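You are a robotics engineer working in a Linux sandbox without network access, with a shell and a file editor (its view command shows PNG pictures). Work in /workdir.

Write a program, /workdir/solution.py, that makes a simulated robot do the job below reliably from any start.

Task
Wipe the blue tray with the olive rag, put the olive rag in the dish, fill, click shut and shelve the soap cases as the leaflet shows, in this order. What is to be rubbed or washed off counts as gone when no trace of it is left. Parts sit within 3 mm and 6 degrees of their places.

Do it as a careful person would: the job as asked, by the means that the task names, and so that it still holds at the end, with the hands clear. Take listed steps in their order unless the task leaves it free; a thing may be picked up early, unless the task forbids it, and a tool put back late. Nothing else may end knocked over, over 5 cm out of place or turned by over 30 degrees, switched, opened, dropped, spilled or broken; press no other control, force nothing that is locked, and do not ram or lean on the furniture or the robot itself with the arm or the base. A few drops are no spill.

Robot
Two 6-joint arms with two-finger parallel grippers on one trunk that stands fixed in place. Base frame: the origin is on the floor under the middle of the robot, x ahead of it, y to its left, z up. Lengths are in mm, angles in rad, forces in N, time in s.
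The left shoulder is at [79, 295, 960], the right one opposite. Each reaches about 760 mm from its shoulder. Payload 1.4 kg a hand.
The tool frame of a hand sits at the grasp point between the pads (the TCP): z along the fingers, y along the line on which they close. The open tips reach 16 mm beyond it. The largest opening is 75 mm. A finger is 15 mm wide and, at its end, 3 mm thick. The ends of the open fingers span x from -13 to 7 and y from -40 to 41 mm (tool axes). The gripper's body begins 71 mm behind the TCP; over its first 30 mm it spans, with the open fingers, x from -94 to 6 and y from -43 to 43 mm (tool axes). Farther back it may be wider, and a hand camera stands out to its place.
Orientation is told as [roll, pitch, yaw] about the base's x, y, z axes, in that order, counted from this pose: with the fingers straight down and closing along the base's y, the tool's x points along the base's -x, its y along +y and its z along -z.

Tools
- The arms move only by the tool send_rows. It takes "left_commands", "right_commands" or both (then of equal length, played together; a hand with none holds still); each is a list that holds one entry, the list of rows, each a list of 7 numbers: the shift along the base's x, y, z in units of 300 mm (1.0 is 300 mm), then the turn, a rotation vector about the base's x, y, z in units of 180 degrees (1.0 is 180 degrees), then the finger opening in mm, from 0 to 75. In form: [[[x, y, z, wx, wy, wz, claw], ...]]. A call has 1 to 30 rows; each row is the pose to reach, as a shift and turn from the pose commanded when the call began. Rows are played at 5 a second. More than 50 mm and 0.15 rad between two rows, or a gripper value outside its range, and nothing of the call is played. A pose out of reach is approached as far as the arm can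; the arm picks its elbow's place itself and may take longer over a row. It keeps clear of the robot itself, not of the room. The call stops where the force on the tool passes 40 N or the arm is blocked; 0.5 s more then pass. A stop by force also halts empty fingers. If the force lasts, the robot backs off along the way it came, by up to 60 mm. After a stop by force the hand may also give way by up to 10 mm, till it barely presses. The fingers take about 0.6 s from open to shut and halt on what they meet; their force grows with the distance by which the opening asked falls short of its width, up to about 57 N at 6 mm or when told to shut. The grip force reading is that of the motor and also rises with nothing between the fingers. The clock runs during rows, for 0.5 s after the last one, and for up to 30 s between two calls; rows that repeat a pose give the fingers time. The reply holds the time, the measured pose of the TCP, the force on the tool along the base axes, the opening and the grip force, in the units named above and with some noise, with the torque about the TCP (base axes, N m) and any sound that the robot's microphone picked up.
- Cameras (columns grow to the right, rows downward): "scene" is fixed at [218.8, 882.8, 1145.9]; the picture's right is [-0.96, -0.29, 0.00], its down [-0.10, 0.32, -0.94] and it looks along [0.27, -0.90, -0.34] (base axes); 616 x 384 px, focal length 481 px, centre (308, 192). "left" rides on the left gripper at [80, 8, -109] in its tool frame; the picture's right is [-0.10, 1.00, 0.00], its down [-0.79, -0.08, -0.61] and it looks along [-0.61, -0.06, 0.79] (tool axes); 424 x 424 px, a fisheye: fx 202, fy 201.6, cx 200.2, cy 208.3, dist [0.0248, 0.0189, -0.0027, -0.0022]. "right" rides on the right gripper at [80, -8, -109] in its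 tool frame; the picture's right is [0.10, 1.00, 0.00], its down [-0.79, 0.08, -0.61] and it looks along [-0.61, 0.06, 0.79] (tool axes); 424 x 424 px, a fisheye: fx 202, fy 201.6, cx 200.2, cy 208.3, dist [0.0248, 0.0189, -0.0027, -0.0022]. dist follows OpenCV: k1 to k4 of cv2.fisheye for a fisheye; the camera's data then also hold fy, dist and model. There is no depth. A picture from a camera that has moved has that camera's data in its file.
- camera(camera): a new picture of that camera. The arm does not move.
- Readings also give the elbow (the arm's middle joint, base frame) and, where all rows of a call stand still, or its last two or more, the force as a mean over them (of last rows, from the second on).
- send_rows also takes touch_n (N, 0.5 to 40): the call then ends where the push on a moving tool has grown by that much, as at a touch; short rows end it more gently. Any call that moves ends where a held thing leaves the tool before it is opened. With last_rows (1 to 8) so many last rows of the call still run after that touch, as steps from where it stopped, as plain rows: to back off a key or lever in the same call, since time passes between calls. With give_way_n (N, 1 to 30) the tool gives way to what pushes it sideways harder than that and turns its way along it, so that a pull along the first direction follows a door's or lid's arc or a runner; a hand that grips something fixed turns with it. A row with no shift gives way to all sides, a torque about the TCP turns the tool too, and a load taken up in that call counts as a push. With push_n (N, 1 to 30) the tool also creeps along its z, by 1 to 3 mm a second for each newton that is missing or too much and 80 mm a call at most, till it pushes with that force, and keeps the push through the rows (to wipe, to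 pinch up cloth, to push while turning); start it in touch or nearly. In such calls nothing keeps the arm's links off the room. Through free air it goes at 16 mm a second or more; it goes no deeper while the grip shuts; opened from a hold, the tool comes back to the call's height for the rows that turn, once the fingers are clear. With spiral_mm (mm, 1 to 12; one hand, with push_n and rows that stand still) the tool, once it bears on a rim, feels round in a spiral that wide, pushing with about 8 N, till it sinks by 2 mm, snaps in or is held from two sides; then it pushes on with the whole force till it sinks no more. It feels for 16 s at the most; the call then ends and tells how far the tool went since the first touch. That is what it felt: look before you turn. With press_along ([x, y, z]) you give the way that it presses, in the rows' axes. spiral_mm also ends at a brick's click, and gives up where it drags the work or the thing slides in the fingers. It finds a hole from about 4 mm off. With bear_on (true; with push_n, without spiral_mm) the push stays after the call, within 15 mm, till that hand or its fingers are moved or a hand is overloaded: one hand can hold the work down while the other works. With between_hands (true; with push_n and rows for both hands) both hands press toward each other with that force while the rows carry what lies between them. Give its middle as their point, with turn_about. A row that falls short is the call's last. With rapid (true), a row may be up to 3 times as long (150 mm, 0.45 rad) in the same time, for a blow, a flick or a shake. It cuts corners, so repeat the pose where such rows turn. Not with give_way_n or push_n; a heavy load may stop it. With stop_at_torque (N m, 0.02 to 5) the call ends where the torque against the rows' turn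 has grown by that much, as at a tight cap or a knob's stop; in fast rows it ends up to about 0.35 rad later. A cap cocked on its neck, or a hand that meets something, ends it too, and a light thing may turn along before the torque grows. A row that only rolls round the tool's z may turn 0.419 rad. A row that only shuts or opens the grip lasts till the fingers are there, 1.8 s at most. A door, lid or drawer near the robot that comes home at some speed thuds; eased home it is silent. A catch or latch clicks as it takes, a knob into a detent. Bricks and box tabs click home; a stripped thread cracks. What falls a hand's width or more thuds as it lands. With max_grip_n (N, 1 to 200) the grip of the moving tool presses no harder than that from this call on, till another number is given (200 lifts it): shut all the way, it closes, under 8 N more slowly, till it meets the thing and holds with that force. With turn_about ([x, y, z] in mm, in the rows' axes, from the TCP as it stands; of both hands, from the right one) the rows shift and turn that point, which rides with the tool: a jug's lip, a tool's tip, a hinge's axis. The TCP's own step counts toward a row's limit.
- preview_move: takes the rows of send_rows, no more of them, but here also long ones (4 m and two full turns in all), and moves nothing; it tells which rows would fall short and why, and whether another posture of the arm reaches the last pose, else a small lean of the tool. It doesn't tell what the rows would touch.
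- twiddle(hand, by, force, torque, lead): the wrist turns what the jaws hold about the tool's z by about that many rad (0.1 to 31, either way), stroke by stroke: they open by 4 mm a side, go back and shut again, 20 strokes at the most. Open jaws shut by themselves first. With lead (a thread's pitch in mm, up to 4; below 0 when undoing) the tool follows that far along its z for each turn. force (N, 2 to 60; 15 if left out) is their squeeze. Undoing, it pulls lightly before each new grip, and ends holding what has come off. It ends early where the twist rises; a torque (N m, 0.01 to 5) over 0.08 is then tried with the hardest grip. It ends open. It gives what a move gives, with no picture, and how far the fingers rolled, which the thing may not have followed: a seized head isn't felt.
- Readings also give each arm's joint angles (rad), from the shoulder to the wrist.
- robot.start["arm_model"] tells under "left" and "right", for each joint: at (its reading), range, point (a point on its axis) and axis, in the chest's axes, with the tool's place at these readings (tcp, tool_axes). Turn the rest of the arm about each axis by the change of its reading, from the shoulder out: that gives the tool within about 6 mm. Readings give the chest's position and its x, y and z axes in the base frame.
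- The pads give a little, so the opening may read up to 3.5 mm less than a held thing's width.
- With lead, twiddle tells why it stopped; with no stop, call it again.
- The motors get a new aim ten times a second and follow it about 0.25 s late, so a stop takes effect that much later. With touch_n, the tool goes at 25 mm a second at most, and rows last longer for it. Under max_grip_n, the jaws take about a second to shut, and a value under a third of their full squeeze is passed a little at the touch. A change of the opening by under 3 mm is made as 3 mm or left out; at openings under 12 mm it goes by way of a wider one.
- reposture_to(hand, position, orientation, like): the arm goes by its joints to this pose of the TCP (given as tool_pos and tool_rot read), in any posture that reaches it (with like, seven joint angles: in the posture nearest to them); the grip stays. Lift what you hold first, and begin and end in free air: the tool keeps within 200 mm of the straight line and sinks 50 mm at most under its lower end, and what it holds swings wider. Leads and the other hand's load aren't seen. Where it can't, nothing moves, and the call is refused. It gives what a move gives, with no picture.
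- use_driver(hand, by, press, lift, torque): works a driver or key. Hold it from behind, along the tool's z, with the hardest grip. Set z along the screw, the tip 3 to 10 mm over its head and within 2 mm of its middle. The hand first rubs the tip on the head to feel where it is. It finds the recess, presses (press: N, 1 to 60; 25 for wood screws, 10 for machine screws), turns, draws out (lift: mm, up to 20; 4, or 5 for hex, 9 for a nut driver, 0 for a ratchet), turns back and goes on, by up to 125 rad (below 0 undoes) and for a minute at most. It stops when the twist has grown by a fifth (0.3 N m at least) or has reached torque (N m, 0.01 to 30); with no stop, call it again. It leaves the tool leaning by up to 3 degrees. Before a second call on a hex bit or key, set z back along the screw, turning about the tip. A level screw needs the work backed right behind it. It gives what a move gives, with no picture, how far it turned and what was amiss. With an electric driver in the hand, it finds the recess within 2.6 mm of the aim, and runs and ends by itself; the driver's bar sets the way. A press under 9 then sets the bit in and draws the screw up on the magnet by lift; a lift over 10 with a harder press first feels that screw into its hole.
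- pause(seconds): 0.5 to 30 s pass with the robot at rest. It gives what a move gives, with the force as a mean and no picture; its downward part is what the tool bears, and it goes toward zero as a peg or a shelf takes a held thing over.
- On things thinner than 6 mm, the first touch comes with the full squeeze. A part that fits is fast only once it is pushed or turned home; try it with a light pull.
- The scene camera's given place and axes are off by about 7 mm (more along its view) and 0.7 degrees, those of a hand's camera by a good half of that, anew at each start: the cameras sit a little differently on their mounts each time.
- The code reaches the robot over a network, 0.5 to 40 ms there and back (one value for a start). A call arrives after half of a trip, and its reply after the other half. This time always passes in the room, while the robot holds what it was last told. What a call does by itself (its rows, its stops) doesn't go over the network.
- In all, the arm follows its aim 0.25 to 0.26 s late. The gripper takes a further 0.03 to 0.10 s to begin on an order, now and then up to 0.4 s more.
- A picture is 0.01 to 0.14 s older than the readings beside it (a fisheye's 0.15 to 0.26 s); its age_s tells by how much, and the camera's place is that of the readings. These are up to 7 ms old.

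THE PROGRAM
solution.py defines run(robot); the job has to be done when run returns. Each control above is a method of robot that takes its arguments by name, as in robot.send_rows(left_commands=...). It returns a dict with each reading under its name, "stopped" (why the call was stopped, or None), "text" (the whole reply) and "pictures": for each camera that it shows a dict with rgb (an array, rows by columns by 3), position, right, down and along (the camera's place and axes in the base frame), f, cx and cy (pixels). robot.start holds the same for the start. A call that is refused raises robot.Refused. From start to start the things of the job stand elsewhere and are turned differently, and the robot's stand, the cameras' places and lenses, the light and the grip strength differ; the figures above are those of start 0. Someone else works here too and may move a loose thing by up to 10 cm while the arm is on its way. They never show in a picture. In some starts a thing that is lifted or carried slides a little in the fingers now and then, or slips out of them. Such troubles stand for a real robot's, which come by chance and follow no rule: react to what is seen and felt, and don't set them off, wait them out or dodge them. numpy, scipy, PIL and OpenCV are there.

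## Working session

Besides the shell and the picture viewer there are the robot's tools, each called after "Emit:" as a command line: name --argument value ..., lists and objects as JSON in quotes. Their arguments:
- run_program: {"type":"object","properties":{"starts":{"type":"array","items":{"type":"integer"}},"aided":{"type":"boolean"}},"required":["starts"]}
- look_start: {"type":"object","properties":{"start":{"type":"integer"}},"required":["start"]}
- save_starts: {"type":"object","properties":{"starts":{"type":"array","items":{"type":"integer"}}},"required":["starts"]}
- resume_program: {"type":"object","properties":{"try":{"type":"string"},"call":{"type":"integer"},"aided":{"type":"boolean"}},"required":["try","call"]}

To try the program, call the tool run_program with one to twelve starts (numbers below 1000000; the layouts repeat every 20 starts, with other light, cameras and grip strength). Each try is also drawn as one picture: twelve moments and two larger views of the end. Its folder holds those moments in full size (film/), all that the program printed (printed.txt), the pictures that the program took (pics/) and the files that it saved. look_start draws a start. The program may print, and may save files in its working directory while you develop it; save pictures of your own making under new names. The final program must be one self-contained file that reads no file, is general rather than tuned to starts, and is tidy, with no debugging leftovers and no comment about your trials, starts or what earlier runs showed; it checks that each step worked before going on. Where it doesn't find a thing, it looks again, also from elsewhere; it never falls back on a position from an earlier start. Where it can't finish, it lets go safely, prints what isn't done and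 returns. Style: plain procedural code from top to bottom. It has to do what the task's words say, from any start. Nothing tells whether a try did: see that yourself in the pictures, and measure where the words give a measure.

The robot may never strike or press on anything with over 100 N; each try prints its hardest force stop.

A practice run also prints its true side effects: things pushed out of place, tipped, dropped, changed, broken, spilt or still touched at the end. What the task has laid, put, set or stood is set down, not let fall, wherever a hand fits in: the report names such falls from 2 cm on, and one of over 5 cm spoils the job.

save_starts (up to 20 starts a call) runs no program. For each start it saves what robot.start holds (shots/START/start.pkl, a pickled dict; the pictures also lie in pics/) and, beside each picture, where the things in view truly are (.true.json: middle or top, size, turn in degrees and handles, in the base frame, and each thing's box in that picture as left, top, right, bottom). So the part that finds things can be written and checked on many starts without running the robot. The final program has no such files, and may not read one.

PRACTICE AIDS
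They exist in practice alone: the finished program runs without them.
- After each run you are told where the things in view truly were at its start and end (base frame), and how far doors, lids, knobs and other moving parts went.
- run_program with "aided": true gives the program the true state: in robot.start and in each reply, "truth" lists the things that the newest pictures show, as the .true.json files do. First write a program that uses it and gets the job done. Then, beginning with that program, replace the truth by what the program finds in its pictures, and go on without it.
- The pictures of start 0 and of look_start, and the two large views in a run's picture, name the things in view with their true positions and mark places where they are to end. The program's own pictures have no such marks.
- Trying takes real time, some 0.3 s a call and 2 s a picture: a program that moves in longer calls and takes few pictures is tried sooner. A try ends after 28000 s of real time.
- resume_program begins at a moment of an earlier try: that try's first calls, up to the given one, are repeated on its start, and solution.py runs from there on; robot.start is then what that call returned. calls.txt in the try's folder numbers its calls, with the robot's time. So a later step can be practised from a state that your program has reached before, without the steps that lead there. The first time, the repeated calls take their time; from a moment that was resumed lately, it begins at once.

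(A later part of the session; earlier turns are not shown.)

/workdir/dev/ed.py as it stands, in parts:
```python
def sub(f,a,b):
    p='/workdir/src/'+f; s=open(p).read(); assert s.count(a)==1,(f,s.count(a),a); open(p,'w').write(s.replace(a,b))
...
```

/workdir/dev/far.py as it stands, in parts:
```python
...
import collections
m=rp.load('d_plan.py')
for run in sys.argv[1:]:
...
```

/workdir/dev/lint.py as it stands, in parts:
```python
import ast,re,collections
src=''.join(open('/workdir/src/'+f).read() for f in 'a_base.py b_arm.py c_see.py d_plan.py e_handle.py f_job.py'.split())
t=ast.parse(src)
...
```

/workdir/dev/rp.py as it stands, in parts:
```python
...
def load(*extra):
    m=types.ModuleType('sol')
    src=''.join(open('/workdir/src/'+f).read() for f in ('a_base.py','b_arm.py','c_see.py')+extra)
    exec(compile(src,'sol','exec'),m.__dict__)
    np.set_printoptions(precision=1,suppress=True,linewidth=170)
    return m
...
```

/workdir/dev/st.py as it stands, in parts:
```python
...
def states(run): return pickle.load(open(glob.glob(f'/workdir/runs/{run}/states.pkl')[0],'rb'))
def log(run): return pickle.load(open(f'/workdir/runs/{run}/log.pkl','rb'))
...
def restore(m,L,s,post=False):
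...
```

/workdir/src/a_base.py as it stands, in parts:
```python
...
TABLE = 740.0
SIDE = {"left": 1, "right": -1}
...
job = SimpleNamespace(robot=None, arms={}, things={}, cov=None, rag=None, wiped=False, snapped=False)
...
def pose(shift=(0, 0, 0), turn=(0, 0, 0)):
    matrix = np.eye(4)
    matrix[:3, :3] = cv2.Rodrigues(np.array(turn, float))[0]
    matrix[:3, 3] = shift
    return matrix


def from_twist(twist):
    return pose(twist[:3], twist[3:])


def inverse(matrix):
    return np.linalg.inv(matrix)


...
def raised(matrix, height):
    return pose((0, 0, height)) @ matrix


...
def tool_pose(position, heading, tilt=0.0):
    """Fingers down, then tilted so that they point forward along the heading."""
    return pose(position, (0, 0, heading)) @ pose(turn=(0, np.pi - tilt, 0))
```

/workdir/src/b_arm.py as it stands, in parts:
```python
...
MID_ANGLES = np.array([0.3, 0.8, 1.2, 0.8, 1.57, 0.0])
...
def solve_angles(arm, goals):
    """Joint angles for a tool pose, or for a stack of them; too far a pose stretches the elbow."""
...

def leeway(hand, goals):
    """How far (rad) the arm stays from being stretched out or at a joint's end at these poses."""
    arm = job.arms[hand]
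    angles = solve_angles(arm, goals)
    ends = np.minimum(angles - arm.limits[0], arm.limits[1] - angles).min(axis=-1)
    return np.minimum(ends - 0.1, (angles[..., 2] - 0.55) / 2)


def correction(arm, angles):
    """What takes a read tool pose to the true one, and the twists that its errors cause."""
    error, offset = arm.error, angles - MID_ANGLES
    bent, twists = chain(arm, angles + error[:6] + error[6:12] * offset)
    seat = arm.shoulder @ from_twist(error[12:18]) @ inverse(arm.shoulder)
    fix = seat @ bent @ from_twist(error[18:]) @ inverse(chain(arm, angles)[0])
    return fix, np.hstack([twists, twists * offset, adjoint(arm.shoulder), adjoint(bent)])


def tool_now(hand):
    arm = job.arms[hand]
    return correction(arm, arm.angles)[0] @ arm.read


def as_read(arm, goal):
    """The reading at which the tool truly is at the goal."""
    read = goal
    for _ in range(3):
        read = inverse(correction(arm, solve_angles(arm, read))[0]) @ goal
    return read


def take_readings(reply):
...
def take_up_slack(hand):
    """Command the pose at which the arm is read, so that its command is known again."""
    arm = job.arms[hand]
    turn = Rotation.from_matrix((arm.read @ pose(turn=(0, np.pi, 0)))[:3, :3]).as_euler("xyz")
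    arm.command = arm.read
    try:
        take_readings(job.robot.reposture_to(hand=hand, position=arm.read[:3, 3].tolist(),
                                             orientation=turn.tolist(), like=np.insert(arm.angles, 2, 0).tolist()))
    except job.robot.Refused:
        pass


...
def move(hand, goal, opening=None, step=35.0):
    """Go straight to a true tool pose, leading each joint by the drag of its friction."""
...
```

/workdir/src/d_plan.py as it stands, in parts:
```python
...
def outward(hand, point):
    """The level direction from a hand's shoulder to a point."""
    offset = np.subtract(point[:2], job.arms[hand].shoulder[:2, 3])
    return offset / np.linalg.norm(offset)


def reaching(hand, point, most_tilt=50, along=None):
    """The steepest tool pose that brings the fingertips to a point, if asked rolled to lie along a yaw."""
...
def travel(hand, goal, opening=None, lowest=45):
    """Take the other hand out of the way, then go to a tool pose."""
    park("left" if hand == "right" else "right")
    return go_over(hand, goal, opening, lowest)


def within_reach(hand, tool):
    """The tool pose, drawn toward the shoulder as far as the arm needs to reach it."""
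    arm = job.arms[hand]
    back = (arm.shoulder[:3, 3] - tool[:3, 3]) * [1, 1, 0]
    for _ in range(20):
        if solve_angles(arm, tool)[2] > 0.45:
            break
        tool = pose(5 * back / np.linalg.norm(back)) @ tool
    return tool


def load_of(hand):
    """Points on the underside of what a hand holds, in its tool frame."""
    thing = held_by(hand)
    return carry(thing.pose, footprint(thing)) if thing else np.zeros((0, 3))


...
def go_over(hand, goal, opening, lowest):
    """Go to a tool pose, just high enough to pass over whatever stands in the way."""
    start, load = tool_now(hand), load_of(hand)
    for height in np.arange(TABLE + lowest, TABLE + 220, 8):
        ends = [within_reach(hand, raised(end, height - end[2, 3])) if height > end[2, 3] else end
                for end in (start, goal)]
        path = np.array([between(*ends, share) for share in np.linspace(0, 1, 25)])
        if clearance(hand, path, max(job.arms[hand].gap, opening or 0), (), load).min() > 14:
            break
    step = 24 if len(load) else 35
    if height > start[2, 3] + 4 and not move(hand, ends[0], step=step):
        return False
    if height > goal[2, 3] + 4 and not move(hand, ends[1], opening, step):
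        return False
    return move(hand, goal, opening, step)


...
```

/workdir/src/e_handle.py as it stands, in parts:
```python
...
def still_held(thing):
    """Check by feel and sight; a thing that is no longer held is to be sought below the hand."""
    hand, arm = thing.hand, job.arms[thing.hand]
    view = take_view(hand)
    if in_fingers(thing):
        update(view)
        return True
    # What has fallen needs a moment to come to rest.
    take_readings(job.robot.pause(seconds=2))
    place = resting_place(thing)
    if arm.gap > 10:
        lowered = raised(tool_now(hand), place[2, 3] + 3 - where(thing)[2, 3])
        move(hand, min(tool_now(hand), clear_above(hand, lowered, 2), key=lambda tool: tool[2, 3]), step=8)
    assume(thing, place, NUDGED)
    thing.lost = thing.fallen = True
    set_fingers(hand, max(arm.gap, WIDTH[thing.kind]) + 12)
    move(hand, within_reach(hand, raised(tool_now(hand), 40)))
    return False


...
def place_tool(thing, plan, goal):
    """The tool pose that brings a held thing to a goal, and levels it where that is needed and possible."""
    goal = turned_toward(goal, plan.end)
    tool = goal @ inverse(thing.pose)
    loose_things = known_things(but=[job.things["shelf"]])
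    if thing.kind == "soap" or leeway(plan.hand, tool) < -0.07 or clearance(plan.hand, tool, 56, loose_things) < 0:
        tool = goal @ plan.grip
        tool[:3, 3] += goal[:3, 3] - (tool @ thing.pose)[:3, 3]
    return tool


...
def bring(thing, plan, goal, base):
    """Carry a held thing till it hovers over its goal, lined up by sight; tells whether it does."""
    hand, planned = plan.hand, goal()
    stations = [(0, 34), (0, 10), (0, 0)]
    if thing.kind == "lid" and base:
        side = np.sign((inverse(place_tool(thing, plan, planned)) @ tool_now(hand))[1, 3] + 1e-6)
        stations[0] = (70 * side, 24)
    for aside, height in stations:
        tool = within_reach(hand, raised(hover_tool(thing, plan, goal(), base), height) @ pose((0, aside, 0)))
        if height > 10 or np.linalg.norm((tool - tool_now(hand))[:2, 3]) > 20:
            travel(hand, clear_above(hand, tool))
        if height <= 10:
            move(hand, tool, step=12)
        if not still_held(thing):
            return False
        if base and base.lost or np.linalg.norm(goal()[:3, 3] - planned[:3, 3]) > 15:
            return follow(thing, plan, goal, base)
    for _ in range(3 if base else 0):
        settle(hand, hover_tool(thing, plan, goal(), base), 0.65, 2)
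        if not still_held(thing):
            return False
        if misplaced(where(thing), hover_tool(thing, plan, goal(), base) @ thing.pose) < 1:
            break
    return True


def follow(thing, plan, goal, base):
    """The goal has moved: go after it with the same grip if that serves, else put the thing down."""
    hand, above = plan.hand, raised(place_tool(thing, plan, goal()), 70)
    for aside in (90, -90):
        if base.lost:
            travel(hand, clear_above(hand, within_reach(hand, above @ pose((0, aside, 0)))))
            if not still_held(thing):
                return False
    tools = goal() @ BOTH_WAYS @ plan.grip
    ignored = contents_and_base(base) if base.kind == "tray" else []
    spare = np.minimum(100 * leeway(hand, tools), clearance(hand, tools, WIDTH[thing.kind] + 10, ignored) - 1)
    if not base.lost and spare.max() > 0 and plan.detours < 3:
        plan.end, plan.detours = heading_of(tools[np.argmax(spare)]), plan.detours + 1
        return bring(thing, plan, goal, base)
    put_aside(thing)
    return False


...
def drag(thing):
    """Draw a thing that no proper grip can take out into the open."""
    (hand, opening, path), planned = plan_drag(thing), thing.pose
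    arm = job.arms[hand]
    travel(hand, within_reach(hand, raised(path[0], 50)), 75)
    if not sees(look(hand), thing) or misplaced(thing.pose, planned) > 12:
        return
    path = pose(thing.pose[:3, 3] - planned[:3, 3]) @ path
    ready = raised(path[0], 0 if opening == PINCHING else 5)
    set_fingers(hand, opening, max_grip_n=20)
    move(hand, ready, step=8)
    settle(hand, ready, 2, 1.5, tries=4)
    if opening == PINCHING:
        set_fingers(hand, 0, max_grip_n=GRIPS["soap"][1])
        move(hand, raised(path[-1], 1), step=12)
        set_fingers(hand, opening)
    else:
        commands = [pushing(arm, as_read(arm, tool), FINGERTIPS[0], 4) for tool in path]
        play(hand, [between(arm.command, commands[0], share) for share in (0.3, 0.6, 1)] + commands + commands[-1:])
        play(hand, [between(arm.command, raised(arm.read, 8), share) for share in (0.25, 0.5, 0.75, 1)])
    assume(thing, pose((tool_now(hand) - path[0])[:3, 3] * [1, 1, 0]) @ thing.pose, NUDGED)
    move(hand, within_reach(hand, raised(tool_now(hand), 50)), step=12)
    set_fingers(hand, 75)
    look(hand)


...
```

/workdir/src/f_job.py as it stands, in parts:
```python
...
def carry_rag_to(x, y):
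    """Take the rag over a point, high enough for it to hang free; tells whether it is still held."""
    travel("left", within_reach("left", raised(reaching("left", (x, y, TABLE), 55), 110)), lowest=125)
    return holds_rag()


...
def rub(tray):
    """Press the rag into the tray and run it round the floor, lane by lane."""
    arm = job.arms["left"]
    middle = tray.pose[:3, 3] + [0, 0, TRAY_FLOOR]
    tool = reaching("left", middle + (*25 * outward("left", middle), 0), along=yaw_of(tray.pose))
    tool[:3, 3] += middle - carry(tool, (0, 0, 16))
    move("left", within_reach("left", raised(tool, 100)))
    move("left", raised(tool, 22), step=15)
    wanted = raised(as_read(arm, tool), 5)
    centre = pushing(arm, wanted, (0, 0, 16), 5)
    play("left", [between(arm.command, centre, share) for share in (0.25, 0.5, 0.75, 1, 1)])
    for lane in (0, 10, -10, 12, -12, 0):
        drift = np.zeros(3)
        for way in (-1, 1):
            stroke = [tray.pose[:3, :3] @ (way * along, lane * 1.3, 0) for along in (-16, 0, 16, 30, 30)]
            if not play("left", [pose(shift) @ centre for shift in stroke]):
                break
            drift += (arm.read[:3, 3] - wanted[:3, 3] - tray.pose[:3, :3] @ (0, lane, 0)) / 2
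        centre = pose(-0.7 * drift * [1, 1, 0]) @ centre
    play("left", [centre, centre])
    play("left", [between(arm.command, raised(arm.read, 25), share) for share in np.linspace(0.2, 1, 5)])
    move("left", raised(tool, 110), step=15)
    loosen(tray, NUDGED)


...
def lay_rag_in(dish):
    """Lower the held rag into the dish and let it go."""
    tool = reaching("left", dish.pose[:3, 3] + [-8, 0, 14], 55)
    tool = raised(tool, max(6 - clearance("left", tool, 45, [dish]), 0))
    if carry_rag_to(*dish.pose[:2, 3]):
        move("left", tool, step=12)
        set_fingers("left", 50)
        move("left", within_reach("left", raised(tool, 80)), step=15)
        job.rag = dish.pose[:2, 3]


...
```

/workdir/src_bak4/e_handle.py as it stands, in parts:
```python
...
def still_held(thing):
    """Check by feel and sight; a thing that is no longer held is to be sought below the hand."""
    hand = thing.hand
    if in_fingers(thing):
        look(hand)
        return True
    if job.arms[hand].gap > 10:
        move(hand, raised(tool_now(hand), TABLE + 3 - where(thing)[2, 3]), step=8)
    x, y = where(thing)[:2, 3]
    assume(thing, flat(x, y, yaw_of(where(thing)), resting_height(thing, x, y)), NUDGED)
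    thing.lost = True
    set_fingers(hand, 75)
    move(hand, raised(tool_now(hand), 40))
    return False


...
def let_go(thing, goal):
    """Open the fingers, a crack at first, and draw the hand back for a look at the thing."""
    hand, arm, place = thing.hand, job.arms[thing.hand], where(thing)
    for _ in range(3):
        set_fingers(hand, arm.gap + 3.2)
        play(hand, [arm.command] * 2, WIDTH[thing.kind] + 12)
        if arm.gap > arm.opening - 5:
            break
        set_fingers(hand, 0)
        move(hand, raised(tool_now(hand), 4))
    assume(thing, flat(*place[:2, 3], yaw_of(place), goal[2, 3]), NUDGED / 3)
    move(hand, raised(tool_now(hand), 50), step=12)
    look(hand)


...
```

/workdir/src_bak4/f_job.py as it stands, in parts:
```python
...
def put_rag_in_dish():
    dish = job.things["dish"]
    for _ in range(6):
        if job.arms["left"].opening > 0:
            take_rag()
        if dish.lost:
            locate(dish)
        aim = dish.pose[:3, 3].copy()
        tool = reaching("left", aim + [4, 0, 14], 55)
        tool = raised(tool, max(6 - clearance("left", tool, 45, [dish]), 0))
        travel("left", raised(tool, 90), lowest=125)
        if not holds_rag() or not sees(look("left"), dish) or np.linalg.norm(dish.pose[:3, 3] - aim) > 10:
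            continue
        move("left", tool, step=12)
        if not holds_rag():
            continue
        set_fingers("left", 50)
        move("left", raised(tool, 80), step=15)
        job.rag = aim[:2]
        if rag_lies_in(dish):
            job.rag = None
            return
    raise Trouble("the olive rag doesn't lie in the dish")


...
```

```bash
cd /workdir; cp -r src src_bak8; python3 - <<'E'
import sys,re; sys.path.insert(0,'dev')
from ed import *
sub('b_arm.py','''def leeway(hand, goals):
    """How far (rad) the arm stays from being stretched out or at a joint's end at these poses."""
    arm = job.arms[hand]
    angles = solve_angles(arm, goals)
''','''def seat_error(arm):
    return arm.shoulder @ from_twist(arm.error[12:18]) @ inverse(arm.shoulder)


def angles_as_read(arm, goals):
    """The joint readings at which the tool truly is at a pose, or at each of a stack of them."""
    angles = solve_angles(arm, inverse(seat_error(arm)) @ goals @ inverse(from_twist(arm.error[18:])))
    return angles - arm.error[:6] - arm.error[6:12] * (angles - MID_ANGLES)


def within_reach(arm, tool):
    """The tool pose, drawn toward the shoulder as far as is needed to keep the elbow bent."""
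    back = (arm.shoulder[:3, 3] - tool[:3, 3]) * [1, 1, 0]
    tools = np.linspace(tool, pose(100 * back / np.linalg.norm(back)) @ tool, 101)
    return next(iter(tools[angles_as_read(arm, tools)[:, 2] > 0.44]), tools[-1])


def leeway(hand, goals):
    """How far (rad) the arm stays from being stretched out or at a joint's end at these poses."""
    arm = job.arms[hand]
    angles = angles_as_read(arm, goals)
''')
sub('b_arm.py','''    seat = arm.shoulder @ from_twist(error[12:18]) @ inverse(arm.shoulder)
    fix = seat @ bent''','''    fix = seat_error(arm) @ bent''')
sub('b_arm.py','''    """The reading at which the tool truly is at the goal."""
    read = goal
''','''    """The reading at which the tool truly is at the goal, or as near to it as the arm gets."""
    read = goal = within_reach(arm, goal)
''')
sub('b_arm.py','''    arm.command = arm.read
    try:
        take_readings(job.robot.reposture_to(hand=hand, position=arm.read[:3, 3].tolist(),
                                             orientation=turn.tolist(), like=np.insert(arm.angles, 2, 0).tolist()))
''','''    arm.command, posture = arm.read, np.insert(solve_angles(arm, arm.read), 2, 0)
    try:
        take_readings(job.robot.reposture_to(hand=hand, position=arm.read[:3, 3].tolist(),
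                                             orientation=turn.tolist(), like=posture.tolist()))
''')
s=open('src/d_plan.py').read(); a=s.index('def within_reach'); b=s.index('def load_of'); open('src/d_plan.py','w').write(s[:a]+s[b:])
sub('d_plan.py','''    start, load = tool_now(hand), load_of(hand)
''','''    arm, start, load = job.arms[hand], tool_now(hand), load_of(hand)
''')
sub('d_plan.py','within_reach(hand, raised(end','within_reach(arm, raised(end')
sub('e_handle.py','move(hand, within_reach(hand, raised(tool_now(hand), 40)))','move(hand, raised(tool_now(hand), 40))')
sub('e_handle.py','leeway(plan.hand, tool) < -0.07','leeway(plan.hand, tool) < -0.05')
sub('e_handle.py','''    hand, planned = plan.hand, goal()
''','''    hand, arm, planned = plan.hand, job.arms[plan.hand], goal()
''')
sub('e_handle.py','tool = within_reach(hand, raised(hover_tool','tool = within_reach(arm, raised(hover_tool')
sub('e_handle.py','within_reach(hand, above @','within_reach(job.arms[hand], above @')
sub('e_handle.py','travel(hand, within_reach(hand, raised(path[0], 50)), 75)','travel(hand, raised(path[0], 50), 75)')
sub('e_handle.py','move(hand, within_reach(hand, raised(tool_now(hand), 50)), step=12)','move(hand, raised(tool_now(hand), 50), step=12)')
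sub('f_job.py','travel("left", within_reach("left", raised(reaching("left", (x, y, TABLE), 55), 110)), lowest=125)','travel("left", raised(reaching("left", (x, y, TABLE), 55), 110), lowest=125)')
sub('f_job.py','move("left", within_reach("left", raised(tool, 100)))','move("left", raised(tool, 100))')
sub('f_job.py','move("left", within_reach("left", raised(tool, 80)), step=15)','move("left", raised(tool, 80), step=15)')
E
grep -n within_reach src/*.py | cut -c1-150; (cd src; cat a_base.py b_arm.py c_see.py d_plan.py e_handle.py f_job.py > ../solution.py); python3 dev/lint.py; head -20 dev/rp.py; cat dev/far.py | head -30
```

```text
src/b_arm.py:63:def within_reach(arm, tool):
src/b_arm.py:93:    read = goal = within_reach(arm, goal)
src/d_plan.py:239:        ends = [within_reach(arm, raised(end, height - end[2, 3])) if height > end[2, 3] else end
src/e_handle.py:112:        tool = within_reach(arm, raised(hover_tool(thing, plan, goal(), base), height) @ pose((0, aside, 0)))
src/e_handle.py:135:            travel(hand, clear_above(hand, within_reach(job.arms[hand], above @ pose((0, aside, 0)))))
unused ['run']
1946 lines
import pickle, glob, sys, types, numpy as np
sys.path.insert(0,'/workdir/dev')
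from sheet import sheet
def load(*extra):
    m=types.ModuleType('sol')
    src=''.join(open('/workdir/src/'+f).read() for f in ('a_base.py','b_arm.py','c_see.py')+extra)
    exec(compile(src,'sol','exec'),m.__dict__)
    np.set_printoptions(precision=1,suppress=True,linewidth=170)
    return m
def log_of(run): return pickle.load(open(glob.glob(f'/workdir/runs/{run}*/log.pkl')[0],'rb'))
def begin(m,L):
    m.job.arms={}; m.job.things={}
    m.set_up_things(); m.set_up_arms(L[0][2])
def steps(m,L,last=10**9):
    """yields (index, view) for hand pictures"""
    for i,(n,k,r) in enumerate(L[1:last+1],1):
        if n=='camera':
            h=k['camera']
            if h!='scene': yield i,m.take_view(h,r['pictures'][h])
        elif 'left_tool_pos' in r: m.take_readings(r)
from st import *
import collections
m=rp.load('d_plan.py')
for run in sys.argv[1:]:
    L=log(run); S=states(run); v=restore(m,L,S[9])
    for a in m.job.arms.values(): a.opening=75
    out=[]
    for t in m.known_things():
        if t.kind not in('soap',): continue
        p0=t.pose; s=''
        for ang in range(0,360,30):
            t.pose=m.pose((100*np.cos(np.radians(ang)),100*np.sin(np.radians(ang)),0))@p0
            if m.room_around(m.carry(t.pose,m.footprint(t)),[t]).min()<8: s+=' '; continue
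            if np.isfinite(m.grip_costs(t.kind,t.pose,[t])).any(): s+='.'; continue
            try: s+={72:'p',14:'B'}[m.plan_drag(t)[1]]
            except m.Trouble: s+='X'
        t.pose=p0; out.append('%d[%s]'%(np.linalg.norm(p0[:2,3]-(79,-295)),s))
    print(run,*out)
```

```bash
cd /workdir/dev; python3 - <<'E'
from st import *
m=rp.load('d_plan.py')
for run in ('032_start391404','032_start73541','027_start107'):
    L=log(run); S=states(run); restore(m,L,S[-1]); rng=np.random.default_rng(0)
    for h,a in m.job.arms.items():
        d=[];lo=[]
        for _ in range(300):
            p=np.array([rng.uniform(380,760),m.SIDE[h]*rng.uniform(100,450),rng.uniform(760,900)])
            T=m.tool_pose(p,np.arctan2(*m.outward(h,p)[::-1])+rng.uniform(-.4,.4),rng.uniform(.2,.9))
            q=m.solve_angles(a,m.as_read(a,T)); W=m.within_reach(a,T)
            if np.linalg.norm(W-T)<99: d.append(np.abs(q-m.angles_as_read(a,W)).max()); lo.append(q[2])
        print(run,h,'max angle mismatch %.4f, least elbow %.3f'%(max(d),min(lo)))
E
echo new; python3 far.py 032_start73541 027_start113 026_start102 027_start107 026_start109; sed "s#/workdir/src/#/workdir/src_bak8/#" rp.py > /tmp/rp.py; cp st.py far.py /tmp/; sed -i "s#sys.path.insert(0,'/workdir/dev')#sys.path.append('/workdir/dev')#" /tmp/st.py /tmp/rp.py; echo old; (cd /tmp; python3 far.py 032_start73541 027_start113 026_start102 027_start107 026_start109)
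```

```text
032_start391404 left max angle mismatch 0.0015, least elbow 0.441
032_start391404 right max angle mismatch 0.0001, least elbow 0.440
032_start73541 left max angle mismatch 0.0004, least elbow 0.440
032_start73541 right max angle mismatch 0.0013, least elbow 0.440
027_start107 left max angle mismatch 0.0012, least elbow 0.440
027_start107 right max angle mismatch 0.0011, least elbow 0.440
new
032_start73541 482[  . . .     ] 558[p       ....] 605[XXB  .    pX]
027_start113 442[.         ..] 447[..    ......] 544[BX    .  ...]
026_start102 353[  . . ..  . ] 531[............] 634[XXBB   ...pX]
027_start107 415[.        ...] 472[..... ......] 600[ppp.  ......]
026_start109 418[.       ....] 444[..... ......] 611[Xp.p  .....p]
old
032_start73541 482[  . . .     ] 558[.       ....] 605[BBB  .    pX]
027_start113 442[.         ..] 447[..    ......] 544[BB    .  ...]
026_start102 353[  . . ..  . ] 531[............] 634[XXBB   ...pX]
027_start107 415[.        ...] 472[..... ......] 600[ppBp  .....p]
026_start109 418[.       ....] 444[..... ......] 611[Xp.B  .....p]
```

```bash
cd /workdir; (cd src; cat a_base.py b_arm.py c_see.py d_plan.py e_handle.py f_job.py > ../solution.py); cp solution.py solution_clean_v3.py; python3 -m py_compile solution.py; md5sum solution.py
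```

```text
b17e993cb4b5263fdda72b8fbf12784b  solution.py
```

Emit:
run_program --starts '[304,301,313,302,305,306,307,311,315,318]'

```text
start 304: the program ran to its end; ended at 987 s after 850 calls; force stops 0; side effects: none; picture: runs/035_start304/film.png
truly, at the start (base frame, mm): olive rag middle [397.0, 425.0, 745.0], its own corners [[455.0, 508.0, 742.0], [463.0, 360.0, 745.0], [431.0, 352.0, 741.0], [442.0, 496.0, 756.0]], 54% lying open; blue tray middle [459.0, 45.0, 748.0], turned -107.0 degrees; dish top [638.0, 438.0, 744.0], turned -78.0 degrees; white guest soap middle [647.0, -280.0, 750.0], turned -53.0 degrees; pink tray middle [462.0, 163.0, 748.0], turned -93.0 degrees; yellow guest soap middle [475.0, -342.0, 750.0], turned -103.0 degrees; green tray middle [387.0, 310.0, 748.0], turned -78.0 degrees; purple guest soap middle [558.0, -207.0, 750.0], turned -51.0 degrees; patterned lid middle [425.0, -85.0, 752.0], turned -62.0 degrees; patterned lid middle [427.0, -182.0, 752.0], turned -82.0 degrees; patterned lid middle [430.0, -266.0, 752.0], turned -93.0 degrees; enamel dish middle [638.0, 438.0, 754.0], turned -78.0 degrees
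truly, at the end (base frame, mm): olive rag middle [642.0, 432.0, 753.0], its own corners [[708.0, 500.0, 757.0], [697.0, 364.0, 749.0], [669.0, 361.0, 749.0], [697.0, 490.0, 755.0]], 48% lying open; blue tray middle [588.0, 178.0, 784.0], turned -83.0 degrees; dish top [638.0, 438.0, 744.0], turned -78.0 degrees; pink tray middle [600.0, 73.0, 784.0], turned -83.0 degrees; green tray middle [611.0, -31.0, 784.0], turned -83.0 degrees; patterned lid middle [588.0, 178.0, 798.0], turned -83.0 degrees; patterned lid middle [600.0, 73.0, 798.0], turned -83.0 degrees; patterned lid middle [611.0, -31.0, 798.0], turned -83.0 degrees; enamel dish middle [638.0, 438.0, 754.0], turned -78.0 degrees
The job is done.

start 301: the program ran to its end; ended at 893 s after 759 calls; force stops 0; side effects: none; picture: runs/035_start301/film.png
truly, at the start (base frame, mm): olive rag middle [423.0, 409.0, 745.0], its own corners [[487.0, 488.0, 742.0], [485.0, 340.0, 745.0], [452.0, 333.0, 741.0], [473.0, 476.0, 756.0]], 54% lying open; blue tray middle [454.0, 15.0, 748.0], turned -78.0 degrees; dish top [633.0, 404.0, 744.0], turned -101.0 degrees; white guest soap middle [558.0, -254.0, 750.0], turned -71.0 degrees; pink tray middle [460.0, 157.0, 748.0], turned -95.0 degrees; yellow guest soap middle [634.0, -328.0, 750.0], turned -116.0 degrees; green tray middle [399.0, 266.0, 748.0], turned -93.0 degrees; purple guest soap middle [678.0, -238.0, 750.0], turned -55.0 degrees; patterned lid middle [452.0, -78.0, 752.0], turned -79.0 degrees; patterned lid middle [411.0, -198.0, 752.0], turned -100.0 degrees; patterned lid middle [483.0, -358.0, 752.0], turned -99.0 degrees
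truly, at the end (base frame, mm): olive rag middle [637.0, 400.0, 753.0], its own corners [[711.0, 463.0, 746.0], [691.0, 334.0, 749.0], [655.0, 329.0, 745.0], [698.0, 450.0, 754.0]], 48% lying open; blue tray middle [596.0, 148.0, 784.0], turned -88.0 degrees; dish top [633.0, 404.0, 744.0], turned -101.0 degrees; pink tray middle [602.0, 44.0, 784.0], turned -87.0 degrees; green tray middle [606.0, -62.0, 784.0], turned -86.0 degrees; patterned lid middle [596.0, 148.0, 798.0], turned -87.0 degrees; patterned lid middle [602.0, 44.0, 798.0], turned -87.0 degrees; patterned lid middle [606.0, -62.0, 798.0], turned -86.0 degrees; enamel dish middle [633.0, 404.0, 754.0], turned -101.0 degrees
The job is done.

start 313: the program ran to its end; ended at 856 s after 728 calls; force stops 0; side effects: none; picture: runs/035_start313/film.png
truly, at the start (base frame, mm): olive rag middle [438.0, 380.0, 745.0], its own corners [[506.0, 455.0, 742.0], [495.0, 307.0, 745.0], [462.0, 303.0, 741.0], [492.0, 444.0, 756.0]], 54% lying open; blue tray middle [456.0, -32.0, 748.0], turned -80.0 degrees; dish top [684.0, 363.0, 744.0], turned -68.0 degrees; white guest soap middle [522.0, -288.0, 750.0], turned -72.0 degrees; pink tray middle [484.0, 80.0, 748.0], turned -68.0 degrees; yellow guest soap middle [509.0, -416.0, 750.0], turned -131.0 degrees; green tray middle [378.0, 188.0, 748.0], turned -84.0 degrees; purple guest soap middle [614.0, -188.0, 750.0], turned -110.0 degrees; patterned lid middle [426.0, -116.0, 752.0], turned -97.0 degrees; patterned lid middle [406.0, -231.0, 752.0], turned -95.0 degrees; patterned lid middle [401.0, -320.0, 752.0], turned -97.0 degrees
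truly, at the end (base frame, mm): olive rag middle [683.0, 361.0, 752.0], its own corners [[748.0, 422.0, 764.0], [738.0, 294.0, 749.0], [704.0, 289.0, 745.0], [742.0, 413.0, 755.0]], 49% lying open; blue tray middle [595.0, 110.0, 784.0], turned -91.0 degrees; dish top [684.0, 363.0, 744.0], turned -68.0 degrees; pink tray middle [593.0, 5.0, 784.0], turned -91.0 degrees; green tray middle [591.0, -101.0, 784.0], turned -91.0 degrees; patterned lid middle [595.0, 110.0, 798.0], turned -90.0 degrees; patterned lid middle [593.0, 5.0, 798.0], turned -91.0 degrees; patterned lid middle [591.0, -101.0, 798.0], turned -91.0 degrees; enamel dish middle [684.0, 363.0, 754.0], turned -68.0 degrees
The job is done.

start 302: the program ran to its end; ended at 1136 s after 959 calls; force stops 0; side effects: none; picture: runs/035_start302/film.png
truly, at the start (base frame, mm): olive rag middle [440.0, 357.0, 745.0], its own corners [[508.0, 432.0, 742.0], [497.0, 285.0, 745.0], [464.0, 280.0, 741.0], [493.0, 422.0, 756.0]], 54% lying open; blue tray middle [415.0, -54.0, 748.0], turned -85.0 degrees; dish top [642.0, 324.0, 744.0], turned -75.0 degrees; white guest soap middle [512.0, -326.0, 750.0], turned -62.0 degrees; pink tray middle [432.0, 107.0, 748.0], turned -103.0 degrees; yellow guest soap middle [603.0, -386.0, 750.0], turned -119.0 degrees; green tray middle [394.0, 195.0, 748.0], turned -94.0 degrees; purple guest soap middle [712.0, -242.0, 750.0], turned -111.0 degrees; patterned lid middle [536.0, -226.0, 752.0], turned -107.0 degrees; patterned lid middle [412.0, -191.0, 752.0], turned -102.0 degrees; patterned lid middle [401.0, -355.0, 752.0], turned -110.0 degrees; enamel dish middle [642.0, 324.0, 754.0], turned -75.0 degrees
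truly, at the end (base frame, mm): olive rag middle [646.0, 319.0, 751.0], its own corners [[713.0, 370.0, 766.0], [700.0, 252.0, 750.0], [661.0, 248.0, 745.0], [707.0, 371.0, 756.0]], 50% lying open; blue tray middle [598.0, 88.0, 784.0], turned -90.0 degrees; dish top [642.0, 324.0, 744.0], turned -75.0 degrees; pink tray middle [598.0, -17.0, 784.0], turned -90.0 degrees; green tray middle [597.0, -122.0, 784.0], turned -90.0 degrees; patterned lid middle [597.0, -122.0, 798.0], turned -90.0 degrees; patterned lid middle [598.0, 88.0, 798.0], turned -90.0 degrees; patterned lid middle [598.0, -17.0, 798.0], turned -90.0 degrees; enamel dish middle [642.0, 324.0, 754.0], turned -75.0 degrees
The job is done.

start 305: the program ran to its end; ended at 819 s after 709 calls; force stops 0; side effects: none; picture: runs/035_start305/film.png
truly, at the start (base frame, mm): olive rag middle [471.0, 307.0, 745.0], its own corners [[546.0, 374.0, 742.0], [521.0, 228.0, 745.0], [487.0, 227.0, 741.0], [531.0, 365.0, 756.0]], 54% lying open; blue tray middle [468.0, -78.0, 748.0], turned -127.0 degrees; dish top [689.0, 274.0, 744.0], turned -109.0 degrees; white guest soap middle [509.0, -308.0, 750.0], turned -93.0 degrees; pink tray middle [474.0, 30.0, 748.0], turned -87.0 degrees; yellow guest soap middle [582.0, -417.0, 750.0], turned -119.0 degrees; green tray middle [429.0, 175.0, 748.0], turned -69.0 degrees; purple guest soap middle [677.0, -375.0, 750.0], turned -67.0 degrees; patterned lid middle [394.0, -182.0, 752.0], turned -116.0 degrees; patterned lid middle [483.0, -399.0, 752.0], turned -91.0 degrees; patterned lid middle [474.0, -480.0, 752.0], turned -98.0 degrees
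truly, at the end (base frame, mm): olive rag middle [689.0, 270.0, 752.0], its own corners [[771.0, 314.0, 756.0], [737.0, 198.0, 749.0], [707.0, 199.0, 747.0], [739.0, 322.0, 768.0]], 49% lying open; blue tray middle [601.0, 22.0, 784.0], turned -97.0 degrees; dish top [689.0, 274.0, 744.0], turned -109.0 degrees; pink tray middle [589.0, -82.0, 784.0], turned -96.0 degrees; green tray middle [577.0, -186.0, 784.0], turned -97.0 degrees; patterned lid middle [601.0, 22.0, 798.0], turned -97.0 degrees; patterned lid middle [589.0, -82.0, 798.0], turned -96.0 degrees; patterned lid middle [577.0, -186.0, 798.0], turned -96.0 degrees
The job is done.

start 306: the program ran to its end; ended at 986 s after 863 calls; force stops 0; side effects: none; picture: runs/035_start306/film.png
truly, at the start (base frame, mm): olive rag middle [482.0, 317.0, 745.0], its own corners [[556.0, 386.0, 742.0], [533.0, 240.0, 745.0], [499.0, 238.0, 741.0], [541.0, 376.0, 756.0]], 54% lying open; blue tray middle [472.0, -85.0, 748.0], turned -65.0 degrees; dish top [643.0, 232.0, 744.0], turned -89.0 degrees; white guest soap middle [598.0, -428.0, 750.0], turned -98.0 degrees; pink tray middle [444.0, 50.0, 748.0], turned -72.0 degrees; yellow guest soap middle [490.0, -389.0, 750.0], turned -140.0 degrees; green tray middle [451.0, 187.0, 748.0], turned -80.0 degrees; purple guest soap middle [673.0, -324.0, 750.0], turned -81.0 degrees; patterned lid middle [460.0, -188.0, 752.0], turned -74.0 degrees; patterned lid middle [427.0, -283.0, 752.0], turned -93.0 degrees; patterned lid middle [372.0, -376.0, 752.0], turned -86.0 degrees; enamel dish middle [643.0, 232.0, 754.0], turned -89.0 degrees
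truly, at the end (base frame, mm): olive rag middle [642.0, 230.0, 751.0], its own corners [[723.0, 275.0, 759.0], [684.0, 154.0, 748.0], [655.0, 158.0, 748.0], [711.0, 269.0, 756.0]], 51% lying open; blue tray middle [616.0, 34.0, 784.0], turned 84.0 degrees; dish top [643.0, 232.0, 744.0], turned -89.0 degrees; pink tray middle [605.0, -70.0, 784.0], turned -95.0 degrees; green tray middle [594.0, -175.0, 784.0], turned -95.0 degrees; patterned lid middle [616.0, 34.0, 798.0], turned 84.0 degrees; patterned lid middle [605.0, -70.0, 798.0], turned -95.0 degrees; patterned lid middle [594.0, -175.0, 798.0], turned -95.0 degrees; enamel dish middle [643.0, 232.0, 754.0], turned -89.0 degrees
The job is done.

start 307: the program ran to its end; ended at 858 s after 703 calls; force stops 0; side effects: none; picture: runs/035_start307/film.png
truly, at the start (base frame, mm): olive rag middle [437.0, 338.0, 745.0], its own corners [[507.0, 410.0, 742.0], [491.0, 263.0, 745.0], [458.0, 260.0, 741.0], [492.0, 400.0, 756.0]], 54% lying open; blue tray middle [406.0, -32.0, 748.0], turned -46.0 degrees; dish top [611.0, 286.0, 744.0], turned -100.0 degrees; white guest soap middle [499.0, -278.0, 750.0], turned -102.0 degrees; pink tray middle [491.0, 92.0, 748.0], turned -88.0 degrees; yellow guest soap middle [528.0, -452.0, 750.0], turned -86.0 degrees; green tray middle [403.0, 211.0, 748.0], turned -95.0 degrees; purple guest soap middle [681.0, -257.0, 750.0], turned -112.0 degrees; patterned lid middle [394.0, -171.0, 752.0], turned -79.0 degrees; patterned lid middle [386.0, -260.0, 752.0], turned -91.0 degrees; patterned lid middle [365.0, -362.0, 752.0], turned -85.0 degrees; enamel dish middle [611.0, 286.0, 754.0], turned -100.0 degrees
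truly, at the end (base frame, mm): olive rag middle [620.0, 273.0, 755.0], its own corners [[684.0, 310.0, 745.0], [672.0, 216.0, 748.0], [643.0, 211.0, 745.0], [669.0, 339.0, 757.0]], 41% lying open; blue tray middle [585.0, 62.0, 784.0], turned -93.0 degrees; dish top [611.0, 286.0, 744.0], turned -100.0 degrees; pink tray middle [580.0, -42.0, 784.0], turned -93.0 degrees; green tray middle [575.0, -148.0, 784.0], turned -93.0 degrees; patterned lid middle [585.0, 62.0, 798.0], turned -92.0 degrees; patterned lid middle [580.0, -42.0, 798.0], turned -92.0 degrees; patterned lid middle [575.0, -148.0, 798.0], turned -92.0 degrees; enamel dish middle [611.0, 286.0, 754.0], turned -100.0 degrees
The job is done.

start 311: the program ran to its end; ended at 862 s after 752 calls; force stops 0; side effects: none; picture: runs/035_start311/film.png
truly, at the start (base frame, mm): olive rag middle [466.0, 374.0, 745.0], its own corners [[536.0, 447.0, 742.0], [521.0, 300.0, 745.0], [488.0, 296.0, 741.0], [521.0, 437.0, 756.0]], 54% lying open; blue tray middle [469.0, 32.0, 748.0], turned -98.0 degrees; dish top [656.0, 344.0, 744.0], turned -105.0 degrees; white guest soap middle [606.0, -340.0, 750.0], turned -74.0 degrees; pink tray middle [424.0, 138.0, 748.0], turned -94.0 degrees; yellow guest soap middle [522.0, -405.0, 750.0], turned -90.0 degrees; green tray middle [417.0, 234.0, 748.0], turned -62.0 degrees; purple guest soap middle [605.0, -268.0, 750.0], turned -93.0 degrees; patterned lid middle [404.0, -132.0, 752.0], turned -99.0 degrees; patterned lid middle [385.0, -220.0, 752.0], turned -88.0 degrees; patterned lid middle [494.0, -227.0, 752.0], turned -102.0 degrees; enamel dish middle [656.0, 344.0, 754.0], turned -105.0 degrees
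truly, at the end (base frame, mm): olive rag middle [655.0, 340.0, 753.0], its own corners [[739.0, 389.0, 746.0], [697.0, 265.0, 749.0], [669.0, 267.0, 746.0], [721.0, 381.0, 755.0]], 50% lying open; blue tray middle [618.0, 100.0, 784.0], turned -92.0 degrees; dish top [656.0, 344.0, 744.0], turned -105.0 degrees; pink tray middle [614.0, -4.0, 784.0], turned -92.0 degrees; green tray middle [609.0, -110.0, 784.0], turned -92.0 degrees; patterned lid middle [618.0, 100.0, 798.0], turned -92.0 degrees; patterned lid middle [614.0, -4.0, 798.0], turned -91.0 degrees; patterned lid middle [609.0, -110.0, 798.0], turned -92.0 degrees; enamel dish middle [656.0, 344.0, 754.0], turned -105.0 degrees
The job is done.

start 315: the program ran to its end; ended at 965 s after 860 calls; force stops 0; side effects: none; picture: runs/035_start315/film.png
truly, at the start (base frame, mm): olive rag middle [449.0, 333.0, 745.0], its own corners [[519.0, 405.0, 742.0], [503.0, 258.0, 745.0], [470.0, 254.0, 741.0], [505.0, 395.0, 756.0]], 54% lying open; blue tray middle [435.0, -77.0, 748.0], turned -95.0 degrees; dish top [753.0, 245.0, 744.0], turned -77.0 degrees; white guest soap middle [526.0, -322.0, 750.0], turned -97.0 degrees; pink tray middle [466.0, 27.0, 748.0], turned -109.0 degrees; yellow guest soap middle [501.0, -435.0, 750.0], turned -85.0 degrees; green tray middle [489.0, 166.0, 748.0], turned -75.0 degrees; purple guest soap middle [615.0, -355.0, 750.0], turned -49.0 degrees; patterned lid middle [437.0, -165.0, 752.0], turned -81.0 degrees; patterned lid middle [419.0, -252.0, 752.0], turned -102.0 degrees; patterned lid middle [407.0, -345.0, 752.0], turned -107.0 degrees
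truly, at the end (base frame, mm): olive rag middle [755.0, 240.0, 752.0], its own corners [[825.0, 292.0, 764.0], [801.0, 170.0, 749.0], [773.0, 166.0, 745.0], [817.0, 287.0, 754.0]], 47% lying open; blue tray middle [596.0, 57.0, 784.0], turned -93.0 degrees; dish top [753.0, 245.0, 744.0], turned -77.0 degrees; pink tray middle [592.0, -48.0, 784.0], turned -93.0 degrees; green tray middle [586.0, -154.0, 784.0], turned -93.0 degrees; patterned lid middle [596.0, 57.0, 798.0], turned -93.0 degrees; patterned lid middle [592.0, -48.0, 798.0], turned -92.0 degrees; patterned lid middle [586.0, -154.0, 798.0], turned -92.0 degrees
The job is done.

start 318: the program ran to its end; ended at 814 s after 694 calls; force stops 0; side effects: none; picture: runs/035_start318/film.png
truly, at the start (base frame, mm): olive rag middle [469.0, 341.0, 745.0], its own corners [[539.0, 414.0, 742.0], [524.0, 267.0, 745.0], [491.0, 263.0, 741.0], [525.0, 404.0, 756.0]], 54% lying open; blue tray middle [427.0, -58.0, 748.0], turned -90.0 degrees; dish top [757.0, 292.0, 744.0], turned -97.0 degrees; white guest soap middle [606.0, -390.0, 750.0], turned -79.0 degrees; pink tray middle [413.0, 57.0, 748.0], turned -117.0 degrees; yellow guest soap middle [493.0, -459.0, 750.0], turned -104.0 degrees; green tray middle [495.0, 162.0, 748.0], turned -91.0 degrees; purple guest soap middle [630.0, -310.0, 750.0], turned -66.0 degrees; patterned lid middle [472.0, -144.0, 752.0], turned -102.0 degrees; patterned lid middle [436.0, -248.0, 752.0], turned -71.0 degrees; patterned lid middle [431.0, -380.0, 752.0], turned -92.0 degrees
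truly, at the end (base frame, mm): olive rag middle [762.0, 287.0, 751.0], its own corners [[844.0, 340.0, 747.0], [812.0, 215.0, 749.0], [779.0, 215.0, 748.0], [825.0, 335.0, 756.0]], 52% lying open; blue tray middle [618.0, 67.0, 784.0], turned -93.0 degrees; dish top [757.0, 292.0, 744.0], turned -97.0 degrees; pink tray middle [613.0, -39.0, 784.0], turned -92.0 degrees; green tray middle [609.0, -144.0, 784.0], turned -93.0 degrees; patterned lid middle [618.0, 67.0, 798.0], turned -92.0 degrees; patterned lid middle [613.0, -39.0, 798.0], turned -92.0 degrees; patterned lid middle [609.0, -144.0, 798.0], turned -92.0 degrees
The job is done.
```

```bash
cd /workdir; md5sum solution.py solution_clean_v3.py; ls; ls runs 2>/dev/null | tail -20
```

```text
b17e993cb4b5263fdda72b8fbf12784b  solution.py
b17e993cb4b5263fdda72b8fbf12784b  solution_clean_v3.py
__pycache__
dev
pics
runs
shots
solution.py
solution_clean_v1.py
solution_clean_v2.py
solution_clean_v3.py
src
src_bak4
src_bak5
src_bak6
src_bak7
src_bak8
start0
view
031_start31772
031_start345615
031_start456336
031_start587057
031_start668778
031_start789499
032_start391404
032_start73541
033_start391404
034_start391404
035_start301
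035_start302
035_start304
035_start305
035_start306
035_start307
035_start311
035_start313
035_start315
035_start318
```

```bash
cd /workdir; cat dev/endchk.py; cat dev/ev.py; cat dev/wipechk.py; cat dev/soapchk.py; cat dev/mo.py
```

```text
"""endchk.py "start bx by px py gx gy" ... : true end places against the shelf places measured in aided runs"""
import sys,pickle,numpy as np
P=pickle.load(open('/workdir/dev/shelfposes.pkl','rb')); worst=0
for a in sys.argv[1:]:
    v=np.array(a.split(),float); n=int(v[0]); T=v[1:].reshape(3,2)
    if n%20 in P: p=P[n%20]; tag=''
    else: d=T[0]-T[2]; p=np.r_[T.mean(0),np.arctan2(-d[0],d[1])]; tag='(row fit only)'
    G=p[:2]+np.outer([105,0,-105],[-np.sin(p[2]),np.cos(p[2])]); e=np.linalg.norm(T-G,axis=1); worst=max(worst,e.max())
    print(n,np.round(e,1),tag,end='; ')
print('\nworst',round(worst,1))
"""ev.py RUN... : stops (reposture_to) and lost grips (2 s pauses) in clean runs"""
import sys
for r in sys.argv[1:]:
    L=[l.split() for l in open(f'/workdir/runs/{r}/calls.txt')]
    out=[]; t0=0
    for l in L:
        try: n,t,k=int(l[0]),float(l[1]),l[3]
        except Exception: continue
        if k=='reposture_to': out.append(f'{n}@{t:.0f}s repost')
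        if k=='pause' and 2.3<t-t0: out.append(f'{n}@{t:.0f}s pause{t-t0:.1f}')
        t0=t
    print(r,len(L),'; '.join(out))
import sys,glob,cv2,numpy as np,os
def pics(r):
    L=[l.split() for l in open(f'/workdir/runs/{r}/calls.txt')]
    calls=[int(l[0]) for l in L if l[-1]=='camera']
    P=sorted([p for p in glob.glob(f'/workdir/runs/{r}/pics/*.png') if not os.path.basename(p).startswith('000')],key=lambda p:int(os.path.basename(p).split('_')[0]))
    return L,list(zip(calls,P))
def crop(p,size=240):
    im=cv2.imread(p); h=cv2.cvtColor(im,cv2.COLOR_BGR2HSV)
    m=np.uint8((h[...,0]>98)&(h[...,0]<122)&(h[...,1]>110)&(h[...,2]>40)); m=cv2.morphologyEx(m,cv2.MORPH_OPEN,np.ones((3,3)))
    m[0,0]=1; n,lab,st,c=cv2.connectedComponentsWithStats(m); i=1+np.argmax(st[1:,4]); x,y,w,hh,a=st[i]
    s=max(w,hh)//2+5
    return cv2.resize(cv2.getRectSubPix(im,(2*int(s),2*int(s)),(float(x+w/2),float(y+hh/2))),(size,size),interpolation=cv2.INTER_CUBIC),a
if __name__=='__main__':
    ims=[]
    for r in sys.argv[1:]:
        L,P=pics(r); k=''.join('s' if l[-1]=='send_rows' else '.' for l in L)
        T=[float(l[1]) for l in L]
        ends=[i+17 for i in range(1,len(k)-17) if k[i:i+17]=='s'*17 and T[i+16]-T[i]>22]
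        e=max(x for x in ends if x<ends[0]+120)
        before=max((crop(p,150) for c,p in P if c<ends[0]-10),key=lambda t:t[1])[0]
        after=crop(next(p for c,p in P if c>e and 'right' in p),150)[0]
        im=np.hstack([before,after]); cv2.putText(im,r[-3:],(3,14),0,.5,(0,255,255),1,cv2.LINE_AA); ims.append(im)
    while len(ims)%5: ims.append(np.zeros_like(ims[0]))
    cv2.imwrite('/workdir/view/s.png',np.vstack([np.hstack(ims[i:i+5]) for i in range(0,len(ims),5)]))
"""soapchk.py RUN... : last near view of each filled tray (s.png), and the shelf at the end (s2.png)"""
from wipechk import *
H={'blue':(98,122),'pink':(155,179),'green':(55,88)}
def soap(h,k):
    if k=='pink': return (h[...,0]>14)&(h[...,0]<32)&(h[...,1]>100)
    if k=='green': return (h[...,0]>125)&(h[...,0]<152)&(h[...,1]>40)
    return (h[...,1]<70)&(h[...,2]>95)
ims=[]
for r in sys.argv[1:]:
    L,P=pics(r); best={}
    for c,p in P:
        im=cv2.imread(p); h=cv2.cvtColor(cv2.blur(im,(2,2)),cv2.COLOR_BGR2HSV)
        for k,(a,b) in H.items():
            m=np.uint8((h[...,0]>=a)&(h[...,0]<=b)&(h[...,1]>80)&(h[...,2]>15))
            s=cv2.morphologyEx(np.uint8(soap(h,k)),cv2.MORPH_OPEN,np.ones((7,7)))
            n,lab,st,cen=cv2.connectedComponentsWithStats(s)
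            for i in range(1,n):
                if not(1000<st[i,4]<5000 and abs(cen[i][0]-200)<50 and 80<cen[i][1]<175): continue
                o=np.uint8(lab==i); ring=cv2.dilate(o,np.ones((13,13)))>cv2.dilate(o,np.ones((5,5)))
                if m[ring].mean()>(.75 if k=="blue" else .45):
                    z=int(max(st[i,2:4])*.8); best[k]=cv2.resize(cv2.getRectSubPix(im,(2*z,2*z),tuple(map(float,cen[i]))),(120,120),interpolation=cv2.INTER_CUBIC)
    im=np.hstack([best.get(k,np.zeros((120,120,3),np.uint8)) for k in H]+[np.zeros((120,6,3),np.uint8)]); cv2.putText(im,r[-3:],(3,14),0,.5,(0,255,255),1,cv2.LINE_AA); ims.append(im)
while len(ims)%4: ims.append(np.zeros_like(ims[0]))
cv2.imwrite('/workdir/view/s.png',np.vstack([np.hstack(ims[i:i+4]) for i in range(0,len(ims),4)]))
ims=[]
for r in sys.argv[1:]:
    L,P=pics(r); im=cv2.imread(P[-2][1])[40:220,50:350].copy(); cv2.putText(im,r[-3:],(3,14),0,.5,(0,255,255),1,cv2.LINE_AA); ims.append(im)
while len(ims)%5: ims.append(np.zeros_like(ims[0]))
cv2.imwrite('/workdir/view/s2.png',np.vstack([np.hstack(ims[i:i+5]) for i in range(0,len(ims),5)]))
"""mo.py RUN from to [cols] : montage of a clean run's pictures between two calls"""
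import sys,glob,cv2,numpy as np,os
r,a,b=sys.argv[1],int(sys.argv[2]),int(sys.argv[3]); cols=int(sys.argv[4]) if len(sys.argv)>4 else 4
calls=[int(l.split()[0]) for l in open(f'/workdir/runs/{r}/calls.txt') if l.split()[-1]=='camera']
P=sorted([p for p in glob.glob(f'/workdir/runs/{r}/pics/*.png') if not os.path.basename(p).startswith('000')],key=lambda p:int(os.path.basename(p).split('_')[0]))
print(len(calls),len(P))
ims=[]
for c,p in zip(calls,P):
    if a<=c<=b:
        im=cv2.imread(p)[:330,20:390].copy(); cv2.putText(im,f'{c} {os.path.basename(p)[:-4]}',(5,18),0,.55,(0,255,255),1,cv2.LINE_AA); ims.append(im)
while len(ims)%cols: ims.append(np.zeros_like(ims[0]))
cv2.imwrite('/workdir/view/s.png',np.vstack([np.hstack(ims[i:i+cols]) for i in range(0,len(ims),cols)]))
```

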